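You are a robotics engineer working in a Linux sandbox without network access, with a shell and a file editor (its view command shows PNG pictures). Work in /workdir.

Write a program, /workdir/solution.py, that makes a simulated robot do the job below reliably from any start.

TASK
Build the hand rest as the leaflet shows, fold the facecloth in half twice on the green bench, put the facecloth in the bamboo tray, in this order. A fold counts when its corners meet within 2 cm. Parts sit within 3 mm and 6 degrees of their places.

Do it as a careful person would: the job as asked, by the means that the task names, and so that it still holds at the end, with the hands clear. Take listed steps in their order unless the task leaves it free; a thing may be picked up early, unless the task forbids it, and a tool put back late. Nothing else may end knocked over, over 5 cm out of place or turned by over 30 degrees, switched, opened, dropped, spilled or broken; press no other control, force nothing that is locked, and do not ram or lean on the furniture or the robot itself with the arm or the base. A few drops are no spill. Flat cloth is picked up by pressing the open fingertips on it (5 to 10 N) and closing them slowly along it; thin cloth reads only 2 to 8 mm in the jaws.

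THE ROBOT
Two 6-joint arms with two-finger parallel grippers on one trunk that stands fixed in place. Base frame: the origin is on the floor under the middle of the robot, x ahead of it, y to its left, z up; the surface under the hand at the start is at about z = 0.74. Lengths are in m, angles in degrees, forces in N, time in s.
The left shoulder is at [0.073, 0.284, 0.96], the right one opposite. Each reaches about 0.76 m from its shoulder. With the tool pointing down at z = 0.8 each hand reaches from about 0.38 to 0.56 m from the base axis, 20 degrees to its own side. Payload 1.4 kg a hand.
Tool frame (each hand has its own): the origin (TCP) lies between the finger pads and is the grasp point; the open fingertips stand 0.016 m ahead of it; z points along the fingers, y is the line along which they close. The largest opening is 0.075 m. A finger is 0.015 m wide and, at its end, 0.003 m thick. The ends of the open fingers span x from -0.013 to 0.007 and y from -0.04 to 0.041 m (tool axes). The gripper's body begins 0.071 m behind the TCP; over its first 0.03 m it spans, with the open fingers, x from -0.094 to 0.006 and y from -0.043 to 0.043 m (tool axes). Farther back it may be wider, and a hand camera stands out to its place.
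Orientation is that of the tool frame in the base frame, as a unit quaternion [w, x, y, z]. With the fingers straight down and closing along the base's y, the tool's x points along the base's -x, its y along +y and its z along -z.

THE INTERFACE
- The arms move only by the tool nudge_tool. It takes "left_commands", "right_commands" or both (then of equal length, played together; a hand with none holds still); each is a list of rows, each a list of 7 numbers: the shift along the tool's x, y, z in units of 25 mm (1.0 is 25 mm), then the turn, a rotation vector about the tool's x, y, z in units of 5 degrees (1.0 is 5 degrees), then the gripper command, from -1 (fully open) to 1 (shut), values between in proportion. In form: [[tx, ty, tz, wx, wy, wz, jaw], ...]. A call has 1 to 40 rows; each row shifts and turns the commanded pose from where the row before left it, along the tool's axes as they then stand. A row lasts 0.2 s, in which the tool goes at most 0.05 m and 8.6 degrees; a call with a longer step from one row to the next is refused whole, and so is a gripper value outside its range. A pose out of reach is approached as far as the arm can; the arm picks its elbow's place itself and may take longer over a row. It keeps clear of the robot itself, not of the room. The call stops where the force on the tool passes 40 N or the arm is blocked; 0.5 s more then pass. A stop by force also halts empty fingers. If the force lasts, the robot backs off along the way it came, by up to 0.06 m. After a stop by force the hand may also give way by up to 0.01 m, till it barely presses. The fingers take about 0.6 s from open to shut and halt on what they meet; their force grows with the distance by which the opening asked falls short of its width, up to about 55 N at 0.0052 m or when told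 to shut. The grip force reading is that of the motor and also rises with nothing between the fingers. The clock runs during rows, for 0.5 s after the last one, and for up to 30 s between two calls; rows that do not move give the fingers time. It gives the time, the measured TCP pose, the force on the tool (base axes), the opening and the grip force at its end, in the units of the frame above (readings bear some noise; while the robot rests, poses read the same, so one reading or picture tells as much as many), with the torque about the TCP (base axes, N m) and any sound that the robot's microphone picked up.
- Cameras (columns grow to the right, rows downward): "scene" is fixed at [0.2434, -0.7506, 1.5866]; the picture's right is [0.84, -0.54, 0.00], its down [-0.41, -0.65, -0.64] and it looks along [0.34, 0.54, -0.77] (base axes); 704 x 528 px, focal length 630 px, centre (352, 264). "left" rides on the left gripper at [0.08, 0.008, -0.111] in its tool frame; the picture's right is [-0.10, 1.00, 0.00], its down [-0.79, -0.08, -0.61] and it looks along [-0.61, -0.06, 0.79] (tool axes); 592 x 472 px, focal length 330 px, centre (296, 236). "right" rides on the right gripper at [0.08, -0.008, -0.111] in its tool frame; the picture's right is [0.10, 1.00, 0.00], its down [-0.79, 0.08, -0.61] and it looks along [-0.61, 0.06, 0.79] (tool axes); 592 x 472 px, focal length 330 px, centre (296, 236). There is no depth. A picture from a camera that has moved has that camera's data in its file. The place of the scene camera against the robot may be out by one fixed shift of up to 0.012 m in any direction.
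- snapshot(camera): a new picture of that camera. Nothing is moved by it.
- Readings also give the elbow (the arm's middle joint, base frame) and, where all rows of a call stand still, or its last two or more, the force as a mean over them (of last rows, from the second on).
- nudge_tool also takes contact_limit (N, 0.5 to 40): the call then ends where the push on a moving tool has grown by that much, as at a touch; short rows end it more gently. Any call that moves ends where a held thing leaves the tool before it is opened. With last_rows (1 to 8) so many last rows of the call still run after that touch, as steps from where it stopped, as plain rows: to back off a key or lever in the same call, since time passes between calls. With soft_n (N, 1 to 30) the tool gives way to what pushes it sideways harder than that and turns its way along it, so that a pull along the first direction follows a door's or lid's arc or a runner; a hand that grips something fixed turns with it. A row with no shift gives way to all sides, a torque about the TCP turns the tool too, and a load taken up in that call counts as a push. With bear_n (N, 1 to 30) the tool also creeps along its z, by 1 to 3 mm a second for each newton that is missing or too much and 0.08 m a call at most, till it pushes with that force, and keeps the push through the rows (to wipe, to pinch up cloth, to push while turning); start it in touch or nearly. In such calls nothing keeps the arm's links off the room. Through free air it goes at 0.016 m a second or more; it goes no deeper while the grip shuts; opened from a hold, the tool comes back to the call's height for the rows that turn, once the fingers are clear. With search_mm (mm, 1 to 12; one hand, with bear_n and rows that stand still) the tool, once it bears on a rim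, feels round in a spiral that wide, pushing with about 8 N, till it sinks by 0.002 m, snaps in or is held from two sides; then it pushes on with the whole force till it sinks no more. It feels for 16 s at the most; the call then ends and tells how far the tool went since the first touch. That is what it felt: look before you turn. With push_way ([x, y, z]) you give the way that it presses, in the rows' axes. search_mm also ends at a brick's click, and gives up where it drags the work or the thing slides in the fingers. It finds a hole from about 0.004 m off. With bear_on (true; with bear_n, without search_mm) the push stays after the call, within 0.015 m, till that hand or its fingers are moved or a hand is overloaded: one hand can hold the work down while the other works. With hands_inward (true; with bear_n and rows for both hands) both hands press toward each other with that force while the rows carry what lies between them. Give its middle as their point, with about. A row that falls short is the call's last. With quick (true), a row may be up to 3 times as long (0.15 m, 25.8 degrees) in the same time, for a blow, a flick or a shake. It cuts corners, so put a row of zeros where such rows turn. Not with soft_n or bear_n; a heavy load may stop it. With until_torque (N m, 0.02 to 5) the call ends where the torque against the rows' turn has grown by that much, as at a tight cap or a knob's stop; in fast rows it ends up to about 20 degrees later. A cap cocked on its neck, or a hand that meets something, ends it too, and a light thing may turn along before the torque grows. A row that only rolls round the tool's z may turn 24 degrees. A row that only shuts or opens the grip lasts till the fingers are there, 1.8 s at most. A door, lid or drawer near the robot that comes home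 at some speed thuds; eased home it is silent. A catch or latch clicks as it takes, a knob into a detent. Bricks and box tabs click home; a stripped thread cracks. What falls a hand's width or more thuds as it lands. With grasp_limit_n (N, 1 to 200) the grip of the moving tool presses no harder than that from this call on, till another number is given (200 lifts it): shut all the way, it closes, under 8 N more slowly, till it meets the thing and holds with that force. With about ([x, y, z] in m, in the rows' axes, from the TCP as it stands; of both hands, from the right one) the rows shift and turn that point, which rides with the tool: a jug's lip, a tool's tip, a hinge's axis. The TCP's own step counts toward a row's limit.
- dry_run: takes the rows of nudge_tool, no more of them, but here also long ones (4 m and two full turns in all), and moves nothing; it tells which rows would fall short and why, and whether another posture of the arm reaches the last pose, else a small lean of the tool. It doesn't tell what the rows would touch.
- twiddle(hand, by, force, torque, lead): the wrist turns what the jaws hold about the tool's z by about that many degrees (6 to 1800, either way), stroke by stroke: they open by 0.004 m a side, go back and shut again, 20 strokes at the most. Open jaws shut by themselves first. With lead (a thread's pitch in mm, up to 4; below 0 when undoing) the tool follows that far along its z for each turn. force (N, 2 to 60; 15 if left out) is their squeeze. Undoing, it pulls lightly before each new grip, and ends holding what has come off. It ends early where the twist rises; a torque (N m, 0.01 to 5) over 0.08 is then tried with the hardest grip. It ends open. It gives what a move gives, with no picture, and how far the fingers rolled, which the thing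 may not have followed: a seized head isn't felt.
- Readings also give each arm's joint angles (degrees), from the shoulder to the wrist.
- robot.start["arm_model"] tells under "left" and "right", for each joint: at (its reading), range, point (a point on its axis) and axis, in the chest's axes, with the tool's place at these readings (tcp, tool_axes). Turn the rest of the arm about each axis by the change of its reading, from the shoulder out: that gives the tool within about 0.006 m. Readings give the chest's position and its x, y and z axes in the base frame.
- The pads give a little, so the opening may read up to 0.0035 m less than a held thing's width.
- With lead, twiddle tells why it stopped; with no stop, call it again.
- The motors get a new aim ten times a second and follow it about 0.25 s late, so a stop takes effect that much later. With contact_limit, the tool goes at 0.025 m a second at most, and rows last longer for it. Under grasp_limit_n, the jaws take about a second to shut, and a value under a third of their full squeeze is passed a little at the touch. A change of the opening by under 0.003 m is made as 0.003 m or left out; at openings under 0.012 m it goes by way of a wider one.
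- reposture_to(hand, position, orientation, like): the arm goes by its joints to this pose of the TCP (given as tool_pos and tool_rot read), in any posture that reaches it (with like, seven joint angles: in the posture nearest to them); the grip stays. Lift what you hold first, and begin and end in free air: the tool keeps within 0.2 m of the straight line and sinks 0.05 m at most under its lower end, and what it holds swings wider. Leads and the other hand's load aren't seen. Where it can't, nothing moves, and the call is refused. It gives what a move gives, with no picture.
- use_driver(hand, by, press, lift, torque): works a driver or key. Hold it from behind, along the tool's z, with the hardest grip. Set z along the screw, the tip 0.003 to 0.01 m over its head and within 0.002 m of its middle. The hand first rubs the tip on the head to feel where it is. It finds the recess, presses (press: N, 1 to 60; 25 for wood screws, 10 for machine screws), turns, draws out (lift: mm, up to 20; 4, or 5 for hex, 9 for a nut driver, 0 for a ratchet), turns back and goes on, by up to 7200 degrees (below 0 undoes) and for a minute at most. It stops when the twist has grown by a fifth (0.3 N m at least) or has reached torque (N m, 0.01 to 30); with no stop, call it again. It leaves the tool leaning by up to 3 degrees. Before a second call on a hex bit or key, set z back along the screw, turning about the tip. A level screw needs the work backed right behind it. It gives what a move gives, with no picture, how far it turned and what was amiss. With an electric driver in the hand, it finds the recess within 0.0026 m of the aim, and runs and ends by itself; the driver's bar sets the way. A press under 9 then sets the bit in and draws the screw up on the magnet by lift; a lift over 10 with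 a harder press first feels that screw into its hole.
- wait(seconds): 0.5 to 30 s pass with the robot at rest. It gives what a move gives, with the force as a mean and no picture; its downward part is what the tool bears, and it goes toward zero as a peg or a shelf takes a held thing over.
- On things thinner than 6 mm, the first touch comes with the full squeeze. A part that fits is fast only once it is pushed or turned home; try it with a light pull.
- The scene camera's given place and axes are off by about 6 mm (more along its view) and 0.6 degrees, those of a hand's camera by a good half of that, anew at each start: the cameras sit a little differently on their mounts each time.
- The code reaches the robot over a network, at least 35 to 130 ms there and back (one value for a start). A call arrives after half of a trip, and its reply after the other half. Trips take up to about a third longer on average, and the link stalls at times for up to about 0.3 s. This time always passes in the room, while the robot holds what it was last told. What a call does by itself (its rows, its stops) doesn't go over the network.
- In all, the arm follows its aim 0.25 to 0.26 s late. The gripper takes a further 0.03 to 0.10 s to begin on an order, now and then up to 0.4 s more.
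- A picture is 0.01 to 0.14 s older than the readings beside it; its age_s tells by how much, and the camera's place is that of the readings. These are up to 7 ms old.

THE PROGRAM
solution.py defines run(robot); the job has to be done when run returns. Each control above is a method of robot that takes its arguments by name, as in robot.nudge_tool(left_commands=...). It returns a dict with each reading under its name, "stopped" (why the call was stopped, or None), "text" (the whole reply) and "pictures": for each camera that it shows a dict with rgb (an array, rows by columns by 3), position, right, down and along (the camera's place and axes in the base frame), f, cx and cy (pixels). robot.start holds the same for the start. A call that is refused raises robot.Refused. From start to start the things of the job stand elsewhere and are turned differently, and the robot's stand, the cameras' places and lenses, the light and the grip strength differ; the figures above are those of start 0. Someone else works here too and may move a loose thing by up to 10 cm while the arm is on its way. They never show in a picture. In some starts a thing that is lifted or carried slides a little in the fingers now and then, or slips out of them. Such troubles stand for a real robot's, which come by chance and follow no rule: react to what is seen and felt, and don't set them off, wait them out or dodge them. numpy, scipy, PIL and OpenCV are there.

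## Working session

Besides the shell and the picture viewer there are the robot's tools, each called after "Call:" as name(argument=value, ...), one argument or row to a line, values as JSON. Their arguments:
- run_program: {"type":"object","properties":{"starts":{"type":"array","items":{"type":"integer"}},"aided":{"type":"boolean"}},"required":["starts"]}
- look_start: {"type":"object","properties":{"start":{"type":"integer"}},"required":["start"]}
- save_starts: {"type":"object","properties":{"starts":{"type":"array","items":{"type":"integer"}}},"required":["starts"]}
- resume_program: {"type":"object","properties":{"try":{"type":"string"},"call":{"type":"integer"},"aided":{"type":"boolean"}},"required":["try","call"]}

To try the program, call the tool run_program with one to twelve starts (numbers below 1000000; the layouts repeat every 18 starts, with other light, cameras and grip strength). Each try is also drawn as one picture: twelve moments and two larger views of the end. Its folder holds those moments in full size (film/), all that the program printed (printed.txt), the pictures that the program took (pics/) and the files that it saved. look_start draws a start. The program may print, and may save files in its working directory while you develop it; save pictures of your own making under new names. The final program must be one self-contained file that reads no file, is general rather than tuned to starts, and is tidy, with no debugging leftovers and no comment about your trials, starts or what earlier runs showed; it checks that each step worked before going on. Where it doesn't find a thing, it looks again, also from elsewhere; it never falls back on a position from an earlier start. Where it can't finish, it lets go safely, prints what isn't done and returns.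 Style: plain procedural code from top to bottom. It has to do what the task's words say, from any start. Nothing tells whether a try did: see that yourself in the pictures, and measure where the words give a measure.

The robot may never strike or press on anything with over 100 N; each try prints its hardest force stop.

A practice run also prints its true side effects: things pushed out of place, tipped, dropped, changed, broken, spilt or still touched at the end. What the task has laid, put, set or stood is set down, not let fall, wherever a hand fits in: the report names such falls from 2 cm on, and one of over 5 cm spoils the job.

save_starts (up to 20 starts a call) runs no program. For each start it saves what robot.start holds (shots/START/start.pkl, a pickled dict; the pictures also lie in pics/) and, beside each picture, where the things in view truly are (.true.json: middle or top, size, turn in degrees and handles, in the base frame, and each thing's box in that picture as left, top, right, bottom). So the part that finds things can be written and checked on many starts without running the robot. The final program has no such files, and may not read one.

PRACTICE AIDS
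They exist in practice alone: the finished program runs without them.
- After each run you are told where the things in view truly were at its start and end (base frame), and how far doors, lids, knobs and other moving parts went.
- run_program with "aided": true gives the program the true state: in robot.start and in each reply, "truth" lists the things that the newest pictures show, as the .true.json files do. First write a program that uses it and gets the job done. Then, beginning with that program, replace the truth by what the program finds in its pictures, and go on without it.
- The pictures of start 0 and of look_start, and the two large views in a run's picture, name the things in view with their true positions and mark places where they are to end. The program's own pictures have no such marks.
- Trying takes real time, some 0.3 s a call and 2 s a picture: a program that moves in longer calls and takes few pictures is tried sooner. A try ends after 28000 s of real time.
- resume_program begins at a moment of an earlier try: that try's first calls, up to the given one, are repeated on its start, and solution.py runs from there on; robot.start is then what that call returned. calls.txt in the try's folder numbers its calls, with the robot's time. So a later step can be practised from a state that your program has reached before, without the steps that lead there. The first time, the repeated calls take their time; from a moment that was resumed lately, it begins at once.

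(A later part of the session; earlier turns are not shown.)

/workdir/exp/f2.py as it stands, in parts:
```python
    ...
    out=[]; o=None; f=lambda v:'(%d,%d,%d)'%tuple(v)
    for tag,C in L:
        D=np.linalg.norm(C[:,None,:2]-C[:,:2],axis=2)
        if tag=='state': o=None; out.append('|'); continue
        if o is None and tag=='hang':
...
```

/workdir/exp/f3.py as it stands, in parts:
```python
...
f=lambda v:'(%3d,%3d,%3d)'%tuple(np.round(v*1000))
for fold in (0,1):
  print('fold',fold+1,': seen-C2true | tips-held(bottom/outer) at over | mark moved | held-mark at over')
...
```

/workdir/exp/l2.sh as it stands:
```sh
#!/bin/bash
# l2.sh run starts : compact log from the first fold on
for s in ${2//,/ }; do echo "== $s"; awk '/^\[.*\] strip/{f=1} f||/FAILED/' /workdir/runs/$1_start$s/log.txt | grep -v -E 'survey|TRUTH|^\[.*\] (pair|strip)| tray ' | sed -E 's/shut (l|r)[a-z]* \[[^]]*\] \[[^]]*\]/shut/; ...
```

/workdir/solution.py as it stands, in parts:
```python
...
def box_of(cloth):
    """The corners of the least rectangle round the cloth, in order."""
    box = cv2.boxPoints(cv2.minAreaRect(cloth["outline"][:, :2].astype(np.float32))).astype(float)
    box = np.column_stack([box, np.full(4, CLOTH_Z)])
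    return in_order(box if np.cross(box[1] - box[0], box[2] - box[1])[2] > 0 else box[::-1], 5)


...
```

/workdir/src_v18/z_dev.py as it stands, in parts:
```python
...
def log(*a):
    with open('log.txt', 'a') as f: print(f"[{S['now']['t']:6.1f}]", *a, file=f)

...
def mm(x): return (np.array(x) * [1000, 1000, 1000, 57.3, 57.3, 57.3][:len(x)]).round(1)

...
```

Call:
run_program(
  starts=[19,22,23,29,33,12,16,8,0,2,3,14],
  aided=true,
)

```text
start 19: the program ran to its end; ended at 359 s after 185 calls; force stops 0; side effects: none; picture: runs/032_start19/film.png
truly, at the start (base frame, m): walnut bridge middle [0.42, -0.159, 0.756], turned 22.0 degrees; brass leg middle [0.424, -0.308, 0.782], turned -159.0 degrees; brass leg middle [0.508, -0.276, 0.782], turned -159.0 degrees; wrist cushion middle [0.394, -0.251, 0.759], turned 19.0 degrees; wrist cushion middle [0.501, -0.21, 0.759], turned 23.0 degrees; facecloth middle [0.492, 0.267, 0.756], its own corners [[0.464, 0.291, 0.743], [0.378, 0.243, 0.75], [0.595, 0.233, 0.743], [0.546, 0.401, 0.745]], 43% lying open; green bench top [0.527, 0.047, 0.74], turned -90.0 degrees; bamboo tray top [0.44, -0.211, 0.747], turned 21.0 degrees; bamboo tray middle [0.429, -0.182, 0.751], turned 21.0 degrees
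truly, at the end (base frame, m): walnut bridge middle [0.42, -0.159, 0.756], turned 22.0 degrees; brass leg middle [0.424, -0.308, 0.782], turned -159.0 degrees; brass leg middle [0.508, -0.276, 0.782], turned -159.0 degrees; wrist cushion middle [0.394, -0.251, 0.759], turned 19.0 degrees; wrist cushion middle [0.501, -0.21, 0.759], turned 23.0 degrees; facecloth middle [0.423, 0.219, 0.746], its own corners [[0.581, 0.173, 0.75], [0.305, 0.119, 0.757], [0.281, 0.138, 0.743], [0.573, 0.172, 0.744]], 52% lying open; green bench top [0.527, 0.047, 0.74], turned -90.0 degrees; bamboo tray top [0.44, -0.211, 0.747], turned 21.0 degrees; bamboo tray middle [0.429, -0.182, 0.751], turned 21.0 degrees

start 22: the program ran to its end; ended at 312 s after 176 calls; force stops 0; side effects: none; picture: runs/032_start22/film.png
truly, at the start (base frame, m): walnut bridge middle [0.353, -0.201, 0.756], turned 8.0 degrees; brass leg middle [0.321, -0.347, 0.782], turned -173.0 degrees; brass leg middle [0.41, -0.337, 0.782], turned -173.0 degrees; wrist cushion middle [0.306, -0.285, 0.759], turned 5.0 degrees; wrist cushion middle [0.419, -0.271, 0.759], turned 9.0 degrees; facecloth middle [0.444, 0.223, 0.755], its own corners [[0.404, 0.282, 0.743], [0.324, 0.183, 0.752], [0.549, 0.159, 0.743], [0.55, 0.353, 0.746]], 48% lying open; green bench top [0.527, 0.047, 0.74], turned -90.0 degrees; bamboo tray top [0.36, -0.257, 0.747], turned 7.0 degrees; bamboo tray middle [0.356, -0.226, 0.751], turned 7.0 degrees
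truly, at the end (base frame, m): walnut bridge middle [0.353, -0.201, 0.756], turned 8.0 degrees; brass leg middle [0.321, -0.347, 0.782], turned -173.0 degrees; brass leg middle [0.41, -0.337, 0.782], turned -173.0 degrees; wrist cushion middle [0.306, -0.285, 0.759], turned 5.0 degrees; wrist cushion middle [0.419, -0.271, 0.759], turned 9.0 degrees; facecloth middle [0.476, 0.176, 0.747], its own corners [[0.628, 0.138, 0.743], [0.337, 0.096, 0.743], [0.344, 0.09, 0.75], [0.63, 0.112, 0.754]], 52% lying open; green bench top [0.527, 0.047, 0.74], turned -90.0 degrees; bamboo tray top [0.36, -0.257, 0.747], turned 7.0 degrees; bamboo tray middle [0.356, -0.226, 0.751], turned 7.0 degrees
truly, parts that move: light switch rocker turns from -7 (shut) to 7 (open) degrees: 7 at the start, 7 to 7 on the way, 7 at the end

start 23: the program ran to its end; ended at 342 s after 174 calls; force stops 0; side effects: none; picture: runs/032_start23/film.png
truly, at the start (base frame, m): walnut bridge middle [0.429, -0.225, 0.756], turned -25.0 degrees; brass leg middle [0.322, -0.329, 0.782], turned 154.0 degrees; brass leg middle [0.403, -0.369, 0.782], turned 154.0 degrees; wrist cushion middle [0.344, -0.269, 0.759], turned -28.0 degrees; wrist cushion middle [0.446, -0.319, 0.759], turned -24.0 degrees; facecloth middle [0.455, 0.301, 0.755], its own corners [[0.412, 0.362, 0.743], [0.335, 0.263, 0.753], [0.56, 0.239, 0.743], [0.562, 0.43, 0.746]], 49% lying open; green bench top [0.577, 0.097, 0.74], turned -90.0 degrees; bamboo tray top [0.404, -0.275, 0.747], turned -26.0 degrees; bamboo tray middle [0.417, -0.247, 0.751], turned -26.0 degrees
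truly, at the end (base frame, m): walnut bridge middle [0.429, -0.225, 0.756], turned -25.0 degrees; brass leg middle [0.322, -0.329, 0.782], turned 154.0 degrees; brass leg middle [0.403, -0.369, 0.782], turned 154.0 degrees; wrist cushion middle [0.344, -0.269, 0.759], turned -28.0 degrees; wrist cushion middle [0.446, -0.319, 0.759], turned -24.0 degrees; facecloth middle [0.457, 0.124, 0.748], its own corners [[0.6, 0.059, 0.765], [0.313, 0.079, 0.754], [0.309, 0.118, 0.743], [0.595, 0.096, 0.743]], 44% lying open; green bench top [0.577, 0.097, 0.74], turned -90.0 degrees; bamboo tray top [0.404, -0.275, 0.747], turned -26.0 degrees; bamboo tray middle [0.417, -0.247, 0.751], turned -26.0 degrees

start 29: the program ran to its end; ended at 230 s after 90 calls; force stops 0; side effects: none; picture: runs/032_start29/film.png
truly, at the start (base frame, m): walnut bridge middle [0.304, -0.243, 0.756], turned 69.0 degrees; brass leg middle [0.417, -0.342, 0.782], turned -112.0 degrees; brass leg middle [0.45, -0.258, 0.782], turned -112.0 degrees; wrist cushion middle [0.355, -0.325, 0.759], turned 66.0 degrees; wrist cushion middle [0.397, -0.219, 0.759], turned 70.0 degrees; facecloth middle [0.372, 0.307, 0.755], its own corners [[0.302, 0.332, 0.743], [0.298, 0.205, 0.752], [0.494, 0.32, 0.743], [0.371, 0.47, 0.746]], 48% lying open; green bench top [0.477, 0.147, 0.74], turned -90.0 degrees; bamboo tray top [0.356, -0.264, 0.747], turned 68.0 degrees; bamboo tray middle [0.327, -0.253, 0.751], turned 68.0 degrees; hand rest leaflet middle [0.689, 0.003, 0.873], turned -95.0 degrees
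truly, at the end (base frame, m): walnut bridge middle [0.304, -0.243, 0.756], turned 69.0 degrees; brass leg middle [0.417, -0.342, 0.782], turned -112.0 degrees; brass leg middle [0.45, -0.258, 0.782], turned -112.0 degrees; wrist cushion middle [0.355, -0.325, 0.759], turned 66.0 degrees; wrist cushion middle [0.397, -0.219, 0.759], turned 70.0 degrees; facecloth middle [0.471, 0.312, 0.746], its own corners [[0.272, 0.326, 0.743], [0.406, 0.151, 0.743], [0.631, 0.339, 0.743], [0.504, 0.499, 0.755]], 83% lying open; bamboo tray top [0.356, -0.264, 0.747], turned 68.0 degrees; bamboo tray middle [0.327, -0.253, 0.751], turned 68.0 degrees

start 33: the program ran to its end; ended at 207 s after 114 calls; force stops 0; side effects: none; picture: runs/032_start33/film.png
truly, at the start (base frame, m): walnut bridge middle [0.342, -0.323, 0.756], turned -151.0 degrees; brass leg middle [0.321, -0.174, 0.782], turned 28.0 degrees; brass leg middle [0.241, -0.216, 0.782], turned 28.0 degrees; wrist cushion middle [0.357, -0.228, 0.759], turned -154.0 degrees; wrist cushion middle [0.256, -0.281, 0.759], turned -150.0 degrees; facecloth middle [0.472, 0.189, 0.756], its own corners [[0.416, 0.235, 0.743], [0.364, 0.121, 0.757], [0.588, 0.155, 0.743], [0.527, 0.345, 0.746]], 46% lying open; green bench top [0.477, -0.003, 0.74], turned -90.0 degrees; bamboo tray top [0.316, -0.273, 0.747], turned -152.0 degrees; bamboo tray middle [0.33, -0.3, 0.751], turned -152.0 degrees; hand rest leaflet middle [0.669, -0.084, 0.873], turned -91.0 degrees
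truly, at the end (base frame, m): walnut bridge middle [0.342, -0.323, 0.756], turned -151.0 degrees; brass leg middle [0.321, -0.174, 0.782], turned 28.0 degrees; wrist cushion middle [0.357, -0.228, 0.759], turned -154.0 degrees; facecloth middle [0.417, 0.2, 0.747], its own corners [[0.558, 0.207, 0.755], [0.271, 0.156, 0.775], [0.287, 0.102, 0.745], [0.577, 0.164, 0.745]], 50% lying open; green bench top [0.477, -0.003, 0.74], turned -90.0 degrees; bamboo tray middle [0.33, -0.3, 0.751], turned -152.0 degrees
truly, parts that move: light switch rocker turns from -7 (shut) to 7 (open) degrees: 7 at the start, 7 to 7 on the way, 7 at the end

start 12: the program ran to its end; ended at 368 s after 183 calls; force stops 0; side effects: none; picture: runs/032_start12/film.png
truly, at the start (base frame, m): walnut bridge middle [0.535, -0.262, 0.756], turned 1.0 degrees; brass leg middle [0.486, -0.403, 0.782], turned -180.0 degrees; brass leg middle [0.576, -0.403, 0.782], turned -180.0 degrees; wrist cushion middle [0.478, -0.339, 0.759], turned -2.0 degrees; wrist cushion middle [0.592, -0.339, 0.759], turned 2.0 degrees; facecloth middle [0.592, 0.169, 0.756], its own corners [[0.55, 0.234, 0.743], [0.471, 0.131, 0.751], [0.702, 0.104, 0.743], [0.695, 0.296, 0.746]], 48% lying open; green bench top [0.627, -0.003, 0.74], turned -90.0 degrees; bamboo tray top [0.535, -0.318, 0.747], turned 0.0 degrees
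truly, at the end (base frame, m): walnut bridge middle [0.535, -0.262, 0.756], turned 1.0 degrees; brass leg middle [0.486, -0.403, 0.782], turned -180.0 degrees; brass leg middle [0.576, -0.403, 0.782], turned -180.0 degrees; wrist cushion middle [0.478, -0.339, 0.759], turned -2.0 degrees; wrist cushion middle [0.592, -0.339, 0.759], turned 2.0 degrees; facecloth middle [0.498, 0.125, 0.746], its own corners [[0.649, 0.071, 0.744], [0.355, 0.036, 0.748], [0.364, 0.038, 0.752], [0.651, 0.081, 0.764]], 53% lying open; green bench top [0.627, -0.003, 0.74], turned -90.0 degrees; bamboo tray top [0.535, -0.318, 0.747], turned 0.0 degrees; bamboo tray middle [0.535, -0.287, 0.751], turned 0.0 degrees

start 16: the program ran to its end; ended at 346 s after 171 calls; force stops 0; side effects: none; picture: runs/032_start16/film.png
truly, at the start (base frame, m): walnut bridge middle [0.487, -0.28, 0.756], turned 0.0 degrees; brass leg middle [0.434, -0.42, 0.782], turned 179.0 degrees; brass leg middle [0.524, -0.422, 0.782], turned 179.0 degrees; wrist cushion middle [0.429, -0.356, 0.759], turned -3.0 degrees; wrist cushion middle [0.542, -0.358, 0.759], turned 1.0 degrees; facecloth middle [0.58, 0.101, 0.755], its own corners [[0.522, 0.155, 0.743], [0.469, 0.034, 0.752], [0.7, 0.062, 0.743], [0.654, 0.25, 0.746]], 48% lying open; green bench top [0.577, -0.053, 0.74], turned -90.0 degrees; bamboo tray top [0.486, -0.336, 0.747], turned -1.0 degrees; bamboo tray middle [0.487, -0.305, 0.751], turned -1.0 degrees
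truly, at the end (base frame, m): walnut bridge middle [0.487, -0.28, 0.756], turned 0.0 degrees; brass leg middle [0.434, -0.42, 0.782], turned 179.0 degrees; brass leg middle [0.524, -0.422, 0.782], turned 179.0 degrees; wrist cushion middle [0.429, -0.356, 0.759], turned -3.0 degrees; wrist cushion middle [0.542, -0.358, 0.759], turned 1.0 degrees; facecloth middle [0.433, 0.084, 0.746], its own corners [[0.583, 0.01, 0.75], [0.29, 0.018, 0.747], [0.282, 0.024, 0.743], [0.578, 0.007, 0.745]], 52% lying open; green bench top [0.577, -0.053, 0.74], turned -90.0 degrees; bamboo tray top [0.486, -0.336, 0.747], turned -1.0 degrees; bamboo tray middle [0.487, -0.305, 0.751], turned -1.0 degrees

start 8: the program ran to its end; ended at 328 s after 171 calls; force stops 0; side effects: none; picture: runs/032_start8/film.png
truly, at the start (base frame, m): walnut bridge middle [0.418, -0.187, 0.756], turned -96.0 degrees; brass leg middle [0.284, -0.12, 0.782], turned 83.0 degrees; brass leg middle [0.273, -0.209, 0.782], turned 83.0 degrees; wrist cushion middle [0.348, -0.121, 0.759], turned -99.0 degrees; wrist cushion middle [0.334, -0.234, 0.759], turned -95.0 degrees; facecloth middle [0.488, 0.209, 0.756], its own corners [[0.442, 0.292, 0.743], [0.362, 0.186, 0.757], [0.592, 0.112, 0.743], [0.598, 0.328, 0.746]], 47% lying open; green bench top [0.577, 0.047, 0.74], turned -90.0 degrees; bamboo tray top [0.362, -0.18, 0.747], turned -97.0 degrees; bamboo tray middle [0.393, -0.184, 0.751], turned -97.0 degrees
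truly, at the end (base frame, m): walnut bridge middle [0.418, -0.187, 0.756], turned -96.0 degrees; brass leg middle [0.284, -0.12, 0.782], turned 83.0 degrees; brass leg middle [0.273, -0.209, 0.782], turned 83.0 degrees; wrist cushion middle [0.348, -0.121, 0.759], turned -99.0 degrees; wrist cushion middle [0.334, -0.234, 0.759], turned -95.0 degrees; facecloth middle [0.423, 0.166, 0.747], its own corners [[0.568, 0.083, 0.754], [0.279, 0.1, 0.755], [0.269, 0.117, 0.743], [0.562, 0.088, 0.746]], 52% lying open; green bench top [0.577, 0.047, 0.74], turned -90.0 degrees; bamboo tray top [0.362, -0.18, 0.747], turned -97.0 degrees; bamboo tray middle [0.393, -0.184, 0.751], turned -97.0 degrees

start 0: the program ran to its end; ended at 300 s after 154 calls; force stops 0; side effects: none; picture: runs/032_start0/film.png
truly, at the start (base frame, m): walnut bridge middle [0.447, -0.419, 0.756], turned 155.0 degrees; brass leg middle [0.553, -0.314, 0.782], turned -26.0 degrees; brass leg middle [0.473, -0.275, 0.782], turned -26.0 degrees; wrist cushion middle [0.532, -0.375, 0.759], turned 152.0 degrees; wrist cushion middle [0.429, -0.325, 0.759], turned 156.0 degrees; facecloth middle [0.479, 0.193, 0.755], its own corners [[0.428, 0.248, 0.743], [0.363, 0.136, 0.752], [0.596, 0.139, 0.743], [0.561, 0.338, 0.746]], 48% lying open; green bench top [0.578, -0.053, 0.74], turned -90.0 degrees; bamboo tray top [0.471, -0.369, 0.747], turned 154.0 degrees; bamboo tray middle [0.458, -0.396, 0.751], turned 154.0 degrees
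truly, at the end (base frame, m): walnut bridge middle [0.447, -0.419, 0.756], turned 155.0 degrees; brass leg middle [0.553, -0.314, 0.782], turned -26.0 degrees; brass leg middle [0.473, -0.275, 0.782], turned -26.0 degrees; wrist cushion middle [0.532, -0.375, 0.759], turned 152.0 degrees; wrist cushion middle [0.429, -0.325, 0.759], turned 156.0 degrees; facecloth middle [0.417, -0.021, 0.743], its own corners [[0.538, 0.143, 0.743], [0.585, -0.147, 0.743], [0.293, -0.185, 0.743], [0.25, 0.103, 0.746]], 100% lying open; green bench top [0.578, -0.053, 0.74], turned -90.0 degrees; bamboo tray top [0.471, -0.369, 0.747], turned 154.0 degrees

start 2: the program ran to its end; ended at 280 s after 152 calls; force stops 0; side effects: none; picture: runs/032_start2/film.png
truly, at the start (base frame, m): walnut bridge middle [0.461, -0.262, 0.756], turned 87.0 degrees; brass leg middle [0.598, -0.322, 0.782], turned -94.0 degrees; brass leg middle [0.605, -0.232, 0.782], turned -94.0 degrees; wrist cushion middle [0.534, -0.324, 0.759], turned 84.0 degrees; wrist cushion middle [0.542, -0.211, 0.759], turned 88.0 degrees; facecloth middle [0.556, 0.329, 0.754], its own corners [[0.496, 0.405, 0.743], [0.434, 0.289, 0.753], [0.672, 0.252, 0.743], [0.67, 0.454, 0.746]], 51% lying open; green bench top [0.627, 0.097, 0.74], turned -90.0 degrees; bamboo tray top [0.517, -0.266, 0.747], turned 86.0 degrees; bamboo tray middle [0.486, -0.264, 0.751], turned 86.0 degrees
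truly, at the end (base frame, m): walnut bridge middle [0.461, -0.262, 0.756], turned 87.0 degrees; brass leg middle [0.598, -0.322, 0.782], turned -94.0 degrees; brass leg middle [0.605, -0.232, 0.782], turned -94.0 degrees; wrist cushion middle [0.534, -0.324, 0.759], turned 84.0 degrees; wrist cushion middle [0.542, -0.211, 0.759], turned 88.0 degrees; facecloth middle [0.442, 0.073, 0.746], its own corners [[0.594, 0.011, 0.755], [0.302, -0.003, 0.757], [0.292, 0.0, 0.743], [0.589, 0.01, 0.748]], 53% lying open; green bench top [0.627, 0.097, 0.74], turned -90.0 degrees; bamboo tray top [0.517, -0.266, 0.747], turned 86.0 degrees; bamboo tray middle [0.486, -0.264, 0.751], turned 86.0 degrees

start 3: the program ran to its end; ended at 337 s after 153 calls; force stops 0; side effects: none; picture: runs/032_start3/film.png
truly, at the start (base frame, m): walnut bridge middle [0.46, -0.278, 0.756], turned 173.0 degrees; brass leg middle [0.528, -0.144, 0.782], turned -8.0 degrees; brass leg middle [0.439, -0.132, 0.782], turned -8.0 degrees; wrist cushion middle [0.526, -0.209, 0.759], turned 170.0 degrees; wrist cushion middle [0.413, -0.194, 0.759], turned 174.0 degrees; facecloth middle [0.455, 0.152, 0.756], its own corners [[0.399, 0.205, 0.743], [0.347, 0.086, 0.753], [0.584, 0.103, 0.743], [0.496, 0.302, 0.746]], 45% lying open; green bench top [0.527, -0.003, 0.74], turned -90.0 degrees; bamboo tray top [0.467, -0.222, 0.747], turned 172.0 degrees; bamboo tray middle [0.463, -0.252, 0.751], turned 172.0 degrees
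truly, at the end (base frame, m): walnut bridge middle [0.46, -0.278, 0.756], turned 173.0 degrees; brass leg middle [0.528, -0.144, 0.782], turned -8.0 degrees; brass leg middle [0.439, -0.132, 0.782], turned -8.0 degrees; wrist cushion middle [0.526, -0.209, 0.759], turned 170.0 degrees; wrist cushion middle [0.413, -0.194, 0.759], turned 174.0 degrees; facecloth middle [0.322, 0.01, 0.759], its own corners [[0.248, 0.069, 0.743], [0.27, 0.021, 0.774], [0.217, -0.051, 0.743], [0.295, -0.022, 0.743]], 29% lying open; green bench top [0.527, -0.003, 0.74], turned -90.0 degrees; bamboo tray top [0.467, -0.222, 0.747], turned 172.0 degrees; bamboo tray middle [0.463, -0.252, 0.751], turned 172.0 degrees
truly, parts that move: light switch rocker turns from -7 (shut) to 7 (open) degrees: 7 at the start, 7 to 7 on the way, 7 at the end

start 14: the program ran to its end; ended at 194 s after 105 calls; force stops 0; side effects: none; picture: runs/032_start14/film.png
truly, at the start (base frame, m): walnut bridge middle [0.494, -0.232, 0.756], turned 175.0 degrees; brass leg middle [0.559, -0.098, 0.782], turned -6.0 degrees; brass leg middle [0.47, -0.088, 0.782], turned -6.0 degrees; wrist cushion middle [0.559, -0.162, 0.759], turned 172.0 degrees; wrist cushion middle [0.446, -0.15, 0.759], turned 176.0 degrees; facecloth middle [0.527, 0.176, 0.755], its own corners [[0.461, 0.195, 0.743], [0.442, 0.087, 0.752], [0.649, 0.195, 0.743], [0.519, 0.343, 0.745]], 48% lying open; green bench top [0.628, -0.003, 0.74], turned -90.0 degrees; bamboo tray top [0.5, -0.177, 0.747], turned 174.0 degrees; bamboo tray middle [0.497, -0.207, 0.751], turned 174.0 degrees
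truly, at the end (base frame, m): walnut bridge middle [0.494, -0.232, 0.756], turned 175.0 degrees; brass leg middle [0.559, -0.098, 0.782], turned -6.0 degrees; brass leg middle [0.47, -0.088, 0.782], turned -6.0 degrees; wrist cushion middle [0.559, -0.162, 0.759], turned 172.0 degrees; wrist cushion middle [0.446, -0.15, 0.759], turned 176.0 degrees; facecloth middle [0.465, 0.088, 0.746], its own corners [[0.323, 0.001, 0.746], [0.331, 0.0, 0.757], [0.618, 0.036, 0.755], [0.615, 0.038, 0.746]], 52% lying open; green bench top [0.628, -0.003, 0.74], turned -90.0 degrees; bamboo tray top [0.5, -0.177, 0.747], turned 174.0 degrees; bamboo tray middle [0.497, -0.207, 0.751], turned 174.0 degrees
```

```bash
cd /workdir; python3 - <<'E'
import re
t=open('/workdir/exp/f2.py').read()
t=t.replace("for tag,C in L:\n","for tag,C in L:\n        if tag=='opened': continue\n"); open('/workdir/exp/f2.py','w').write(t)
E
W=700 exp/l2.sh 032 19,22,23,29,33,12,16,8,0,2,3,14; python3 exp/f2.py 032 19,22,23,29,33,12,16,8,0,2,3,14
```

```text
== 19
 seize left 6 [-5 0]; shut 0.0022; seize right 41 [5 7.5]; replanned 7; shut 0.0041; marks [([-11.9, -3.5], 0.0022), ([2.5, 2.5], 0.0037)]; landed; FAILED Traceback (most recent call last):; File "solution.py", line 2130, in run; job(robot); ~~~^^^^^^^; File "solution.py", line 2110, in job; ^^^^^^^;NameError: name 'box_log' is not defined. Did you mean: 'box_of'?;;

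== 22
 seize left 8 [5 2.5]; shut 0.0046; seize right 2 [-2.5 15 ]; replanned 5; shut 0.0032; marks [([32.0, 37.5], 0.0046), ([32.5, -5.0], 0.003)]; landed; FAILED Traceback (most recent call last):; File "solution.py", line 2130, in run; job(robot); ~~~^^^^^^^; File "solution.py", line 2110, in job; ^^^^^^^;NameError: name 'box_log' is not defined. Did you mean: 'box_of'?;;

== 23
 seize left 7 [2.5 2.5]; shut 0.0059; seize right 2 [-5 5]; shut 0.0031; marks [([4.5, -10.0], 0.0023), ([-2.5, -5.0], 0.0031)]; cut short: ["the arm can't take that pose from this posture; short by 0.004 m and 0.0 degrees"]; landed; FAILED Traceback (most recent call last):; File "solution.py", line 2130, in run; job(robot); ~~~^^^^^^^; File "solution.py", line 2110, in job; ^^^^^^^;NameError: name 'box_log' is not defined. Did you mean: 'box_of'?;;

== 29

== 33
 seize left 7 [-2.5 15 ]; shut 0.0036; seize right 6 [10 12.5]; replanned 8; shut 0.0033; marks [([-14.4, 14.0], 0.003), ([5.0, 12.5], 0.003)]; landed; FAILED Traceback (most recent call last):; File "solution.py", line 2130, in run; job(robot); ~~~^^^^^^^; File "solution.py", line 2110, in job; ^^^^^^^;NameError: name 'box_log' is not defined. Did you mean: 'box_of'?;;

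== 12
 seize left 5 [-2.5 0 ]; shut 0.0031; seize right 3 [-5 7.5]; replanned 6; shut 0.0075; marks [([25.6, 21.5], 0.003), ([37.5, 7.5], 0.0023)]; landed; FAILED Traceback (most recent call last):; File "solution.py", line 2130, in run; job(robot); ~~~^^^^^^^; File "solution.py", line 2110, in job; ^^^^^^^;NameError: name 'box_log' is not defined. Did you mean: 'box_of'?;;

== 16
 seize left 5 [-2.5 2.5]; shut 0.0029; seize right 6 [-2.5 7.5]; shut 0.0023; marks [([-3.0, 0.0], 0.0027), ([2.5, 12.5], 0.0023)]; landed; FAILED Traceback (most recent call last):; File "solution.py", line 2130, in run; job(robot); ~~~^^^^^^^; File "solution.py", line 2110, in job; ^^^^^^^;NameError: name 'box_log' is not defined. Did you mean: 'box_of'?;;

== 8
 seize left 6 [0 2.5]; shut 0.0063; seize right 2 [-10 7.5]; shut 0.0053; marks [([-15.5, 5.0], 0.0024), ([-22.5, 37.5], 0.0032)]; landed; FAILED Traceback (most recent call last):; File "solution.py", line 2130, in run; job(robot); ~~~^^^^^^^; File "solution.py", line 2110, in job; ^^^^^^^;NameError: name 'box_log' is not defined. Did you mean: 'box_of'?;;

== 0

== 2
 seize left 3 [-2.5 0 ]; shut 0.0023; seize right 6 [-5 7.5]; replanned 8; shut 0.0038; marks [([-14.4, -16.0], 0.0023), ([-7.5, 7.5], 0.0034)]; landed; FAILED Traceback (most recent call last):; File "solution.py", line 2130, in run; job(robot); ~~~^^^^^^^; File "solution.py", line 2110, in job; ^^^^^^^;NameError: name 'box_log' is not defined. Did you mean: 'box_of'?;;

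== 3
 seize left 2 [-5 0]; shut 0.0074; seize right 5 [ 7.5 12.5]; replanned 9; shut 0.0062; cut short: stopped in row 22 (left hand): the held thing left the tool; the commanded pose is now the; FAILED Traceback (most recent call last):; File "solution.py", line 2130, in run; job(robot); ~~~^^^^^^^; File "solution.py", line 2110, in job; ^^^^^^^;NameError: name 'box_log' is not defined. Did you mean: 'box_of'?;;

== 14
 seize left 4 [-7.5 5 ]; shut 0.0024; seize right 6 [-5 2.5]; shut 0.0025; marks [([-1.9, 9.0], 0.0024), ([2.5, -2.5], 0.0024)]; landed; FAILED Traceback (most recent call last):; File "solution.py", line 2130, in run; job(robot); ~~~^^^^^^^; File "solution.py", line 2110, in job; ^^^^^^^;NameError: name 'box_log' is not defined. Did you mean: 'box_of'?;;

19 hang z 47 27; w293 yaw5 z0,2; fold N(22,-21,14) F(8,0,6)
22 hang z 26 72; w296 yaw10 z0,0; fold N(5,-7,7) F(-2,-25,11)
23 hang z 30 31; w294 yaw0 z0,0; fold N(3,-39,11) F(4,-37,22)
29 no fold
33 hang z 40 61; w292 yaw8 z3,3; fold N(-7,54,31) F(-12,45,10)
12 hang z 20 64; w293 yaw8 z9,1; fold N(9,0,4) F(3,9,20)
16 hang z 30 35; w295 yaw-1 z1,3; fold N(8,-5,4) F(4,3,5)
8 hang z 52 30; w294 yaw-4 z0,12; fold N(11,-16,12) F(6,-4,8)
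0 no fold
2 hang z 38 30; w293 yaw2 z3,10; fold N(9,-3,14) F(5,0,7)
3 
14 hang z 31 42; w294 yaw8 z4,8; fold N(7,-2,11) F(2,-2,9)
```

```bash
cd /workdir && cat >> src/z_dev.py <<'E'

def box_log(c):
    log('BOX', mm(np.linalg.norm(box_of(c) - np.roll(box_of(c), 1, 0), axis=1)[:2]), round(c['area'], 4))
E
cat > exp/undefined.py <<'E'
import ast,builtins,sys,symtable
src=open(sys.argv[1]).read(); top=symtable.symtable(src,'f','exec')
known={s.get_name() for s in top.get_symbols() if s.is_assigned() or s.is_imported() or s.is_namespace()}|set(dir(builtins))
used=set()
def walk(t):
    for s in t.get_symbols():
        if s.is_global() and s.is_referenced() or t is top and s.is_referenced(): used.add(s.get_name())
    for c in t.get_children(): walk(c)
walk(top)
if used-known: print('UNDEFINED',used-known); sys.exit(1)
if len(sys.argv)>2: print('unused',sorted(known-used-set(dir(builtins))))
E
echo 'python3 exp/undefined.py solution.py' >> build.sh; ./build.sh exp/e22.py
sed -i 's/for fold in (0,1):/for fold in eval(os.environ.get("FOLDS","(0,1)")):/' exp/f3.py; FOLDS="(0,)" python3 exp/f3.py 032 19,22,23,33,12,16,8,2,14
rm -f pics/a.png; SC=0.62 python3 exp/v13.py 032 19,22,23,33 right_find_marks,right_landing:-1,left_find_marks,left_landing:-1
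```

```text
fold 1 : seen-C2true | tips-held(bottom/outer) at over | mark moved | held-mark at over
19 r ( 21, 15,  1) ( 27,  6, -1) (  2, -6,  0) ( 18, 23, 13)   l ( 11,  7, -1) ( -7,  2,-10) (  1, -4,  0) (  3, 21, 16)   
22 r (  6,  6,  1) ( 22,  5, -7) (  7,  0,  0) (  4,  7, 19)   l (  8, -3,  1) ( -6, -4,-13) (  8, -9,  0) ( -7, 23, 20)   
23 r ( 10,-36,  1) ( 16,  6, -7) ( 22, -4,  0) (  5,-28, 22)   l ( 21,-46,  1) (-22,-10,-33) ( 17,-21,  0) ( 10, -6, 50)   
33 r (  4, 29, -2) ( 35, -8,  2) ( -1,-12,  0) ( -1, 55,  8)   l (-10, 17, -2) (  0,  8,  8) ( -1, -5, -1) ( -6, 24,  9)   
12 r ( 18,  2, -8) ( 38,  7,  1) (  4, -3,  0) (  2,  5,  3)   l ( 12, -2,  0) (  3, -2, -5) (  4,-22,  0) ( -4, 34, 13)   
16 r ( 11,  9,  0) ( 21, 15,-14) ( -1,  0, -1) ( 15,  4, 25)   l (  9,  4, -2) ( -1, -1, -9) (  0, -6, -1) ( -3, 22, 17)   
8 r ( -1, 12,  1) (  2, 14, -3) (  2, -6,  0) ( 21, 13, 13)   l ( 11,  2,-11) (-13,  6, -8) (  4,-10, -8) (  7, 18, 15)   
2 r (  7,  8, -2) ( 17,  6, -1) (  1, -4, -2) ( 17, 14, 12)   l (  6, -3, -9) (-12, -4,-14) (  2,-12, -1) (  1, 22, 12)   
14 r ( -8,  4, -3) ( 10,  9,-13) (  1, -2,  0) (  3,  7, 18)   l (-10,  2, -7) (-15, -1,-15) (  1, -3,  0) ( -5, 19, 17)   
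```

View /workdir/pics/a.png

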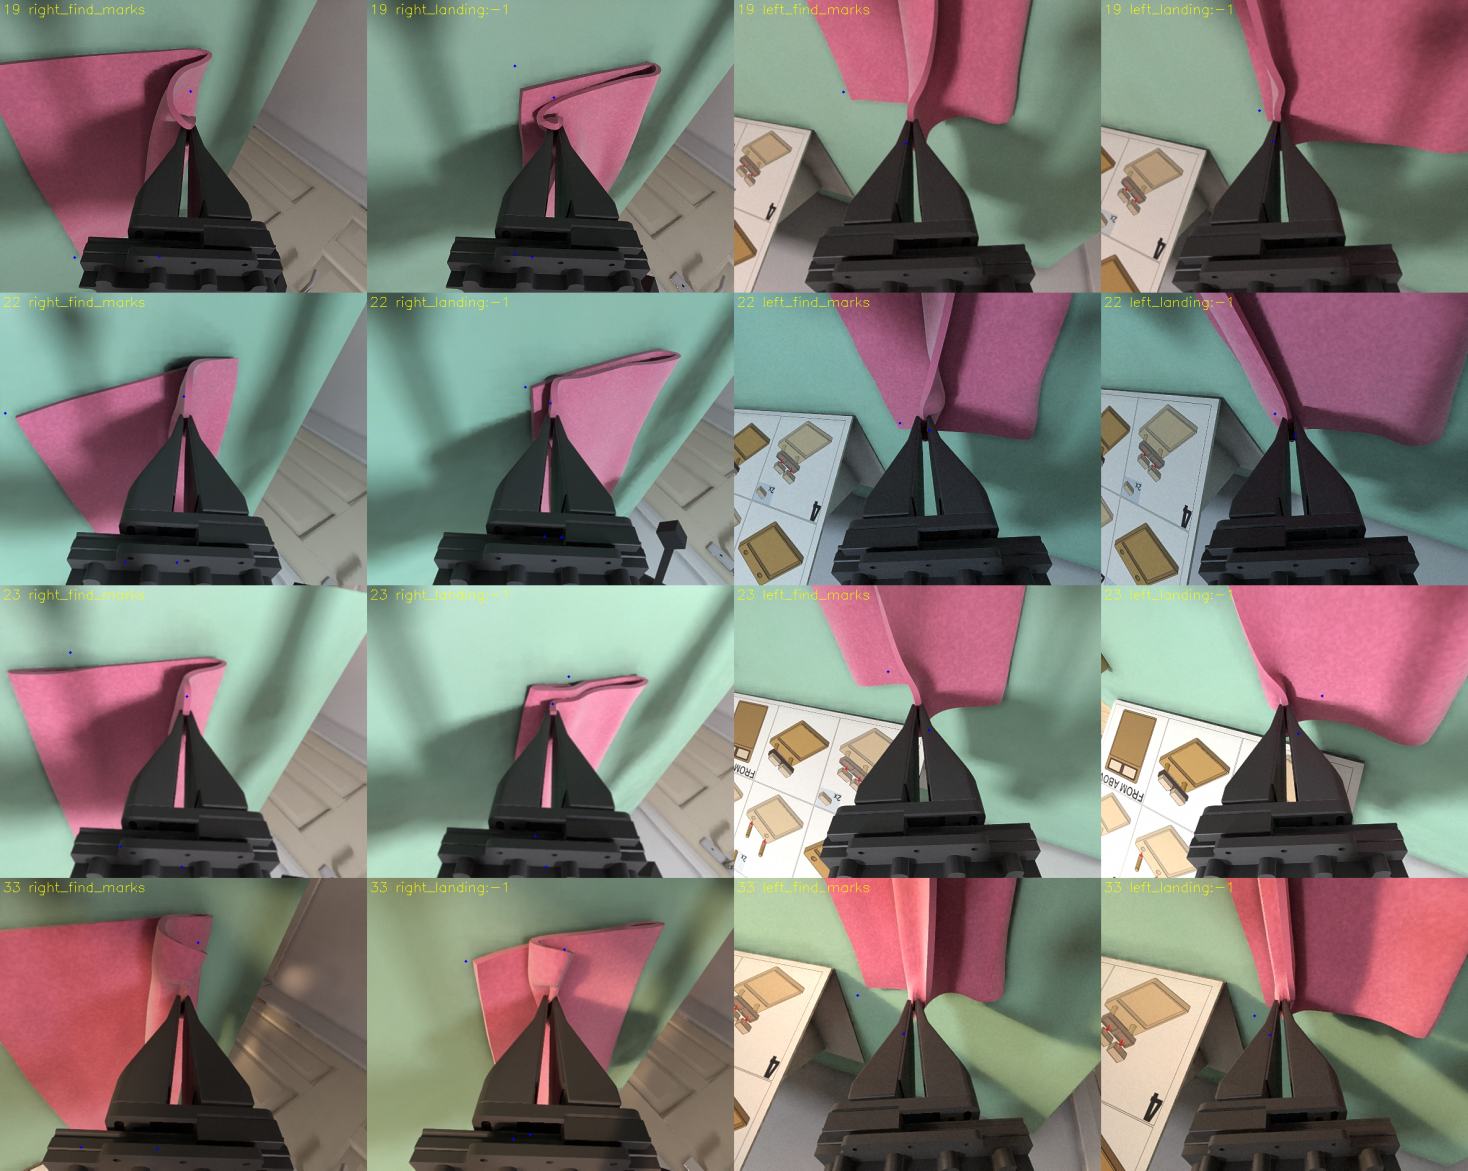

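```bash
cd /workdir; ls; wc -l src/*.py; cat build.sh; cat exp/e22.py
```

```text
build.sh
dev.py
exp
pics
runs
shots
snaps.py
solution.py
src
src_v15
src_v17
src_v18
start0
   246 src/a_base.py
   217 src/b_edges.py
    51 src/c_things.py
   124 src/d_calib.py
   167 src/e_find.py
   145 src/f_reach.py
   317 src/g_build.py
   167 src/h_cloth.py
   492 src/i_handle.py
    56 src/j_stow.py
   109 src/z_dev.py
  2091 total
#!/bin/bash
# usage: build.sh exp/file.py  -> solution.py = library + dev helpers + experiment
cd /workdir
cat src/[a-y]_*.py src/z_dev.py "$1" > solution.py && python3 -c "import ast;ast.parse(open('solution.py').read())"
python3 exp/undefined.py solution.py

def job(robot):
    global well
    dev_begin(robot); start_filter(S['robot'].start)
    S.update(loose=[], built={}, bamboo={}, bench=0, cloth=None, pulls=0)
    view = find_tray(S['robot'].start); note_parts(view); first = view['hand']
    note_bench(chart(view))
    park(first); meet_tray(other(first))
    S['loose'] = []; S['built'] = {k: dict(kind=SEATS[k][0], T=inverse(tray()) @ frame(tray()[:3, :3], apply(tray(), SEATS[k][1]))) for k in range(5)}
    c = survey()
    for k in range(9):
        S['squares'] = squares()
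        cshow('state')
        where = spread_out(c)
        if where is None: break
        c = survey(where)
    else:
        return
    F = strip_place()
    first_fold(c, F)
    cshow('folded')
    c = survey(apply(F, [0.15, 0.075, 0])); box_log(c)
    if c['area'] > 0.056: return
    second_fold(c)
    cshow('folded')
    c = survey(c['middle']); box_log(c)
    for k in range(3):
        if c['area'] > 0.030: return
        park('left')
        corners = box_of(c); ahead, left = axes_of(corners)
        W = frame(turn(UP, heading_of(ahead)), [0.40, 0.02 + max(0, F[1, 3]), BENCH_Z]); well = lambda: W
        S["diagonals"] = [-45]
        S['release'] = [(0.0, 0.05), (0.0, 0.03), (0.0, 0.065)][(k + int(S['now']['t'])) % 3]
        log('CYCLE', k, S['release'])
        stow('right', c)
        cshow('stowed')
        c = survey(W[:3, 3]); box_log(c)
    park('right'); park('left')

def run(robot):
    try:
        job(robot)
    except Exception as e:
        import traceback
        log('FAILED', traceback.format_exc()[-700:])
```

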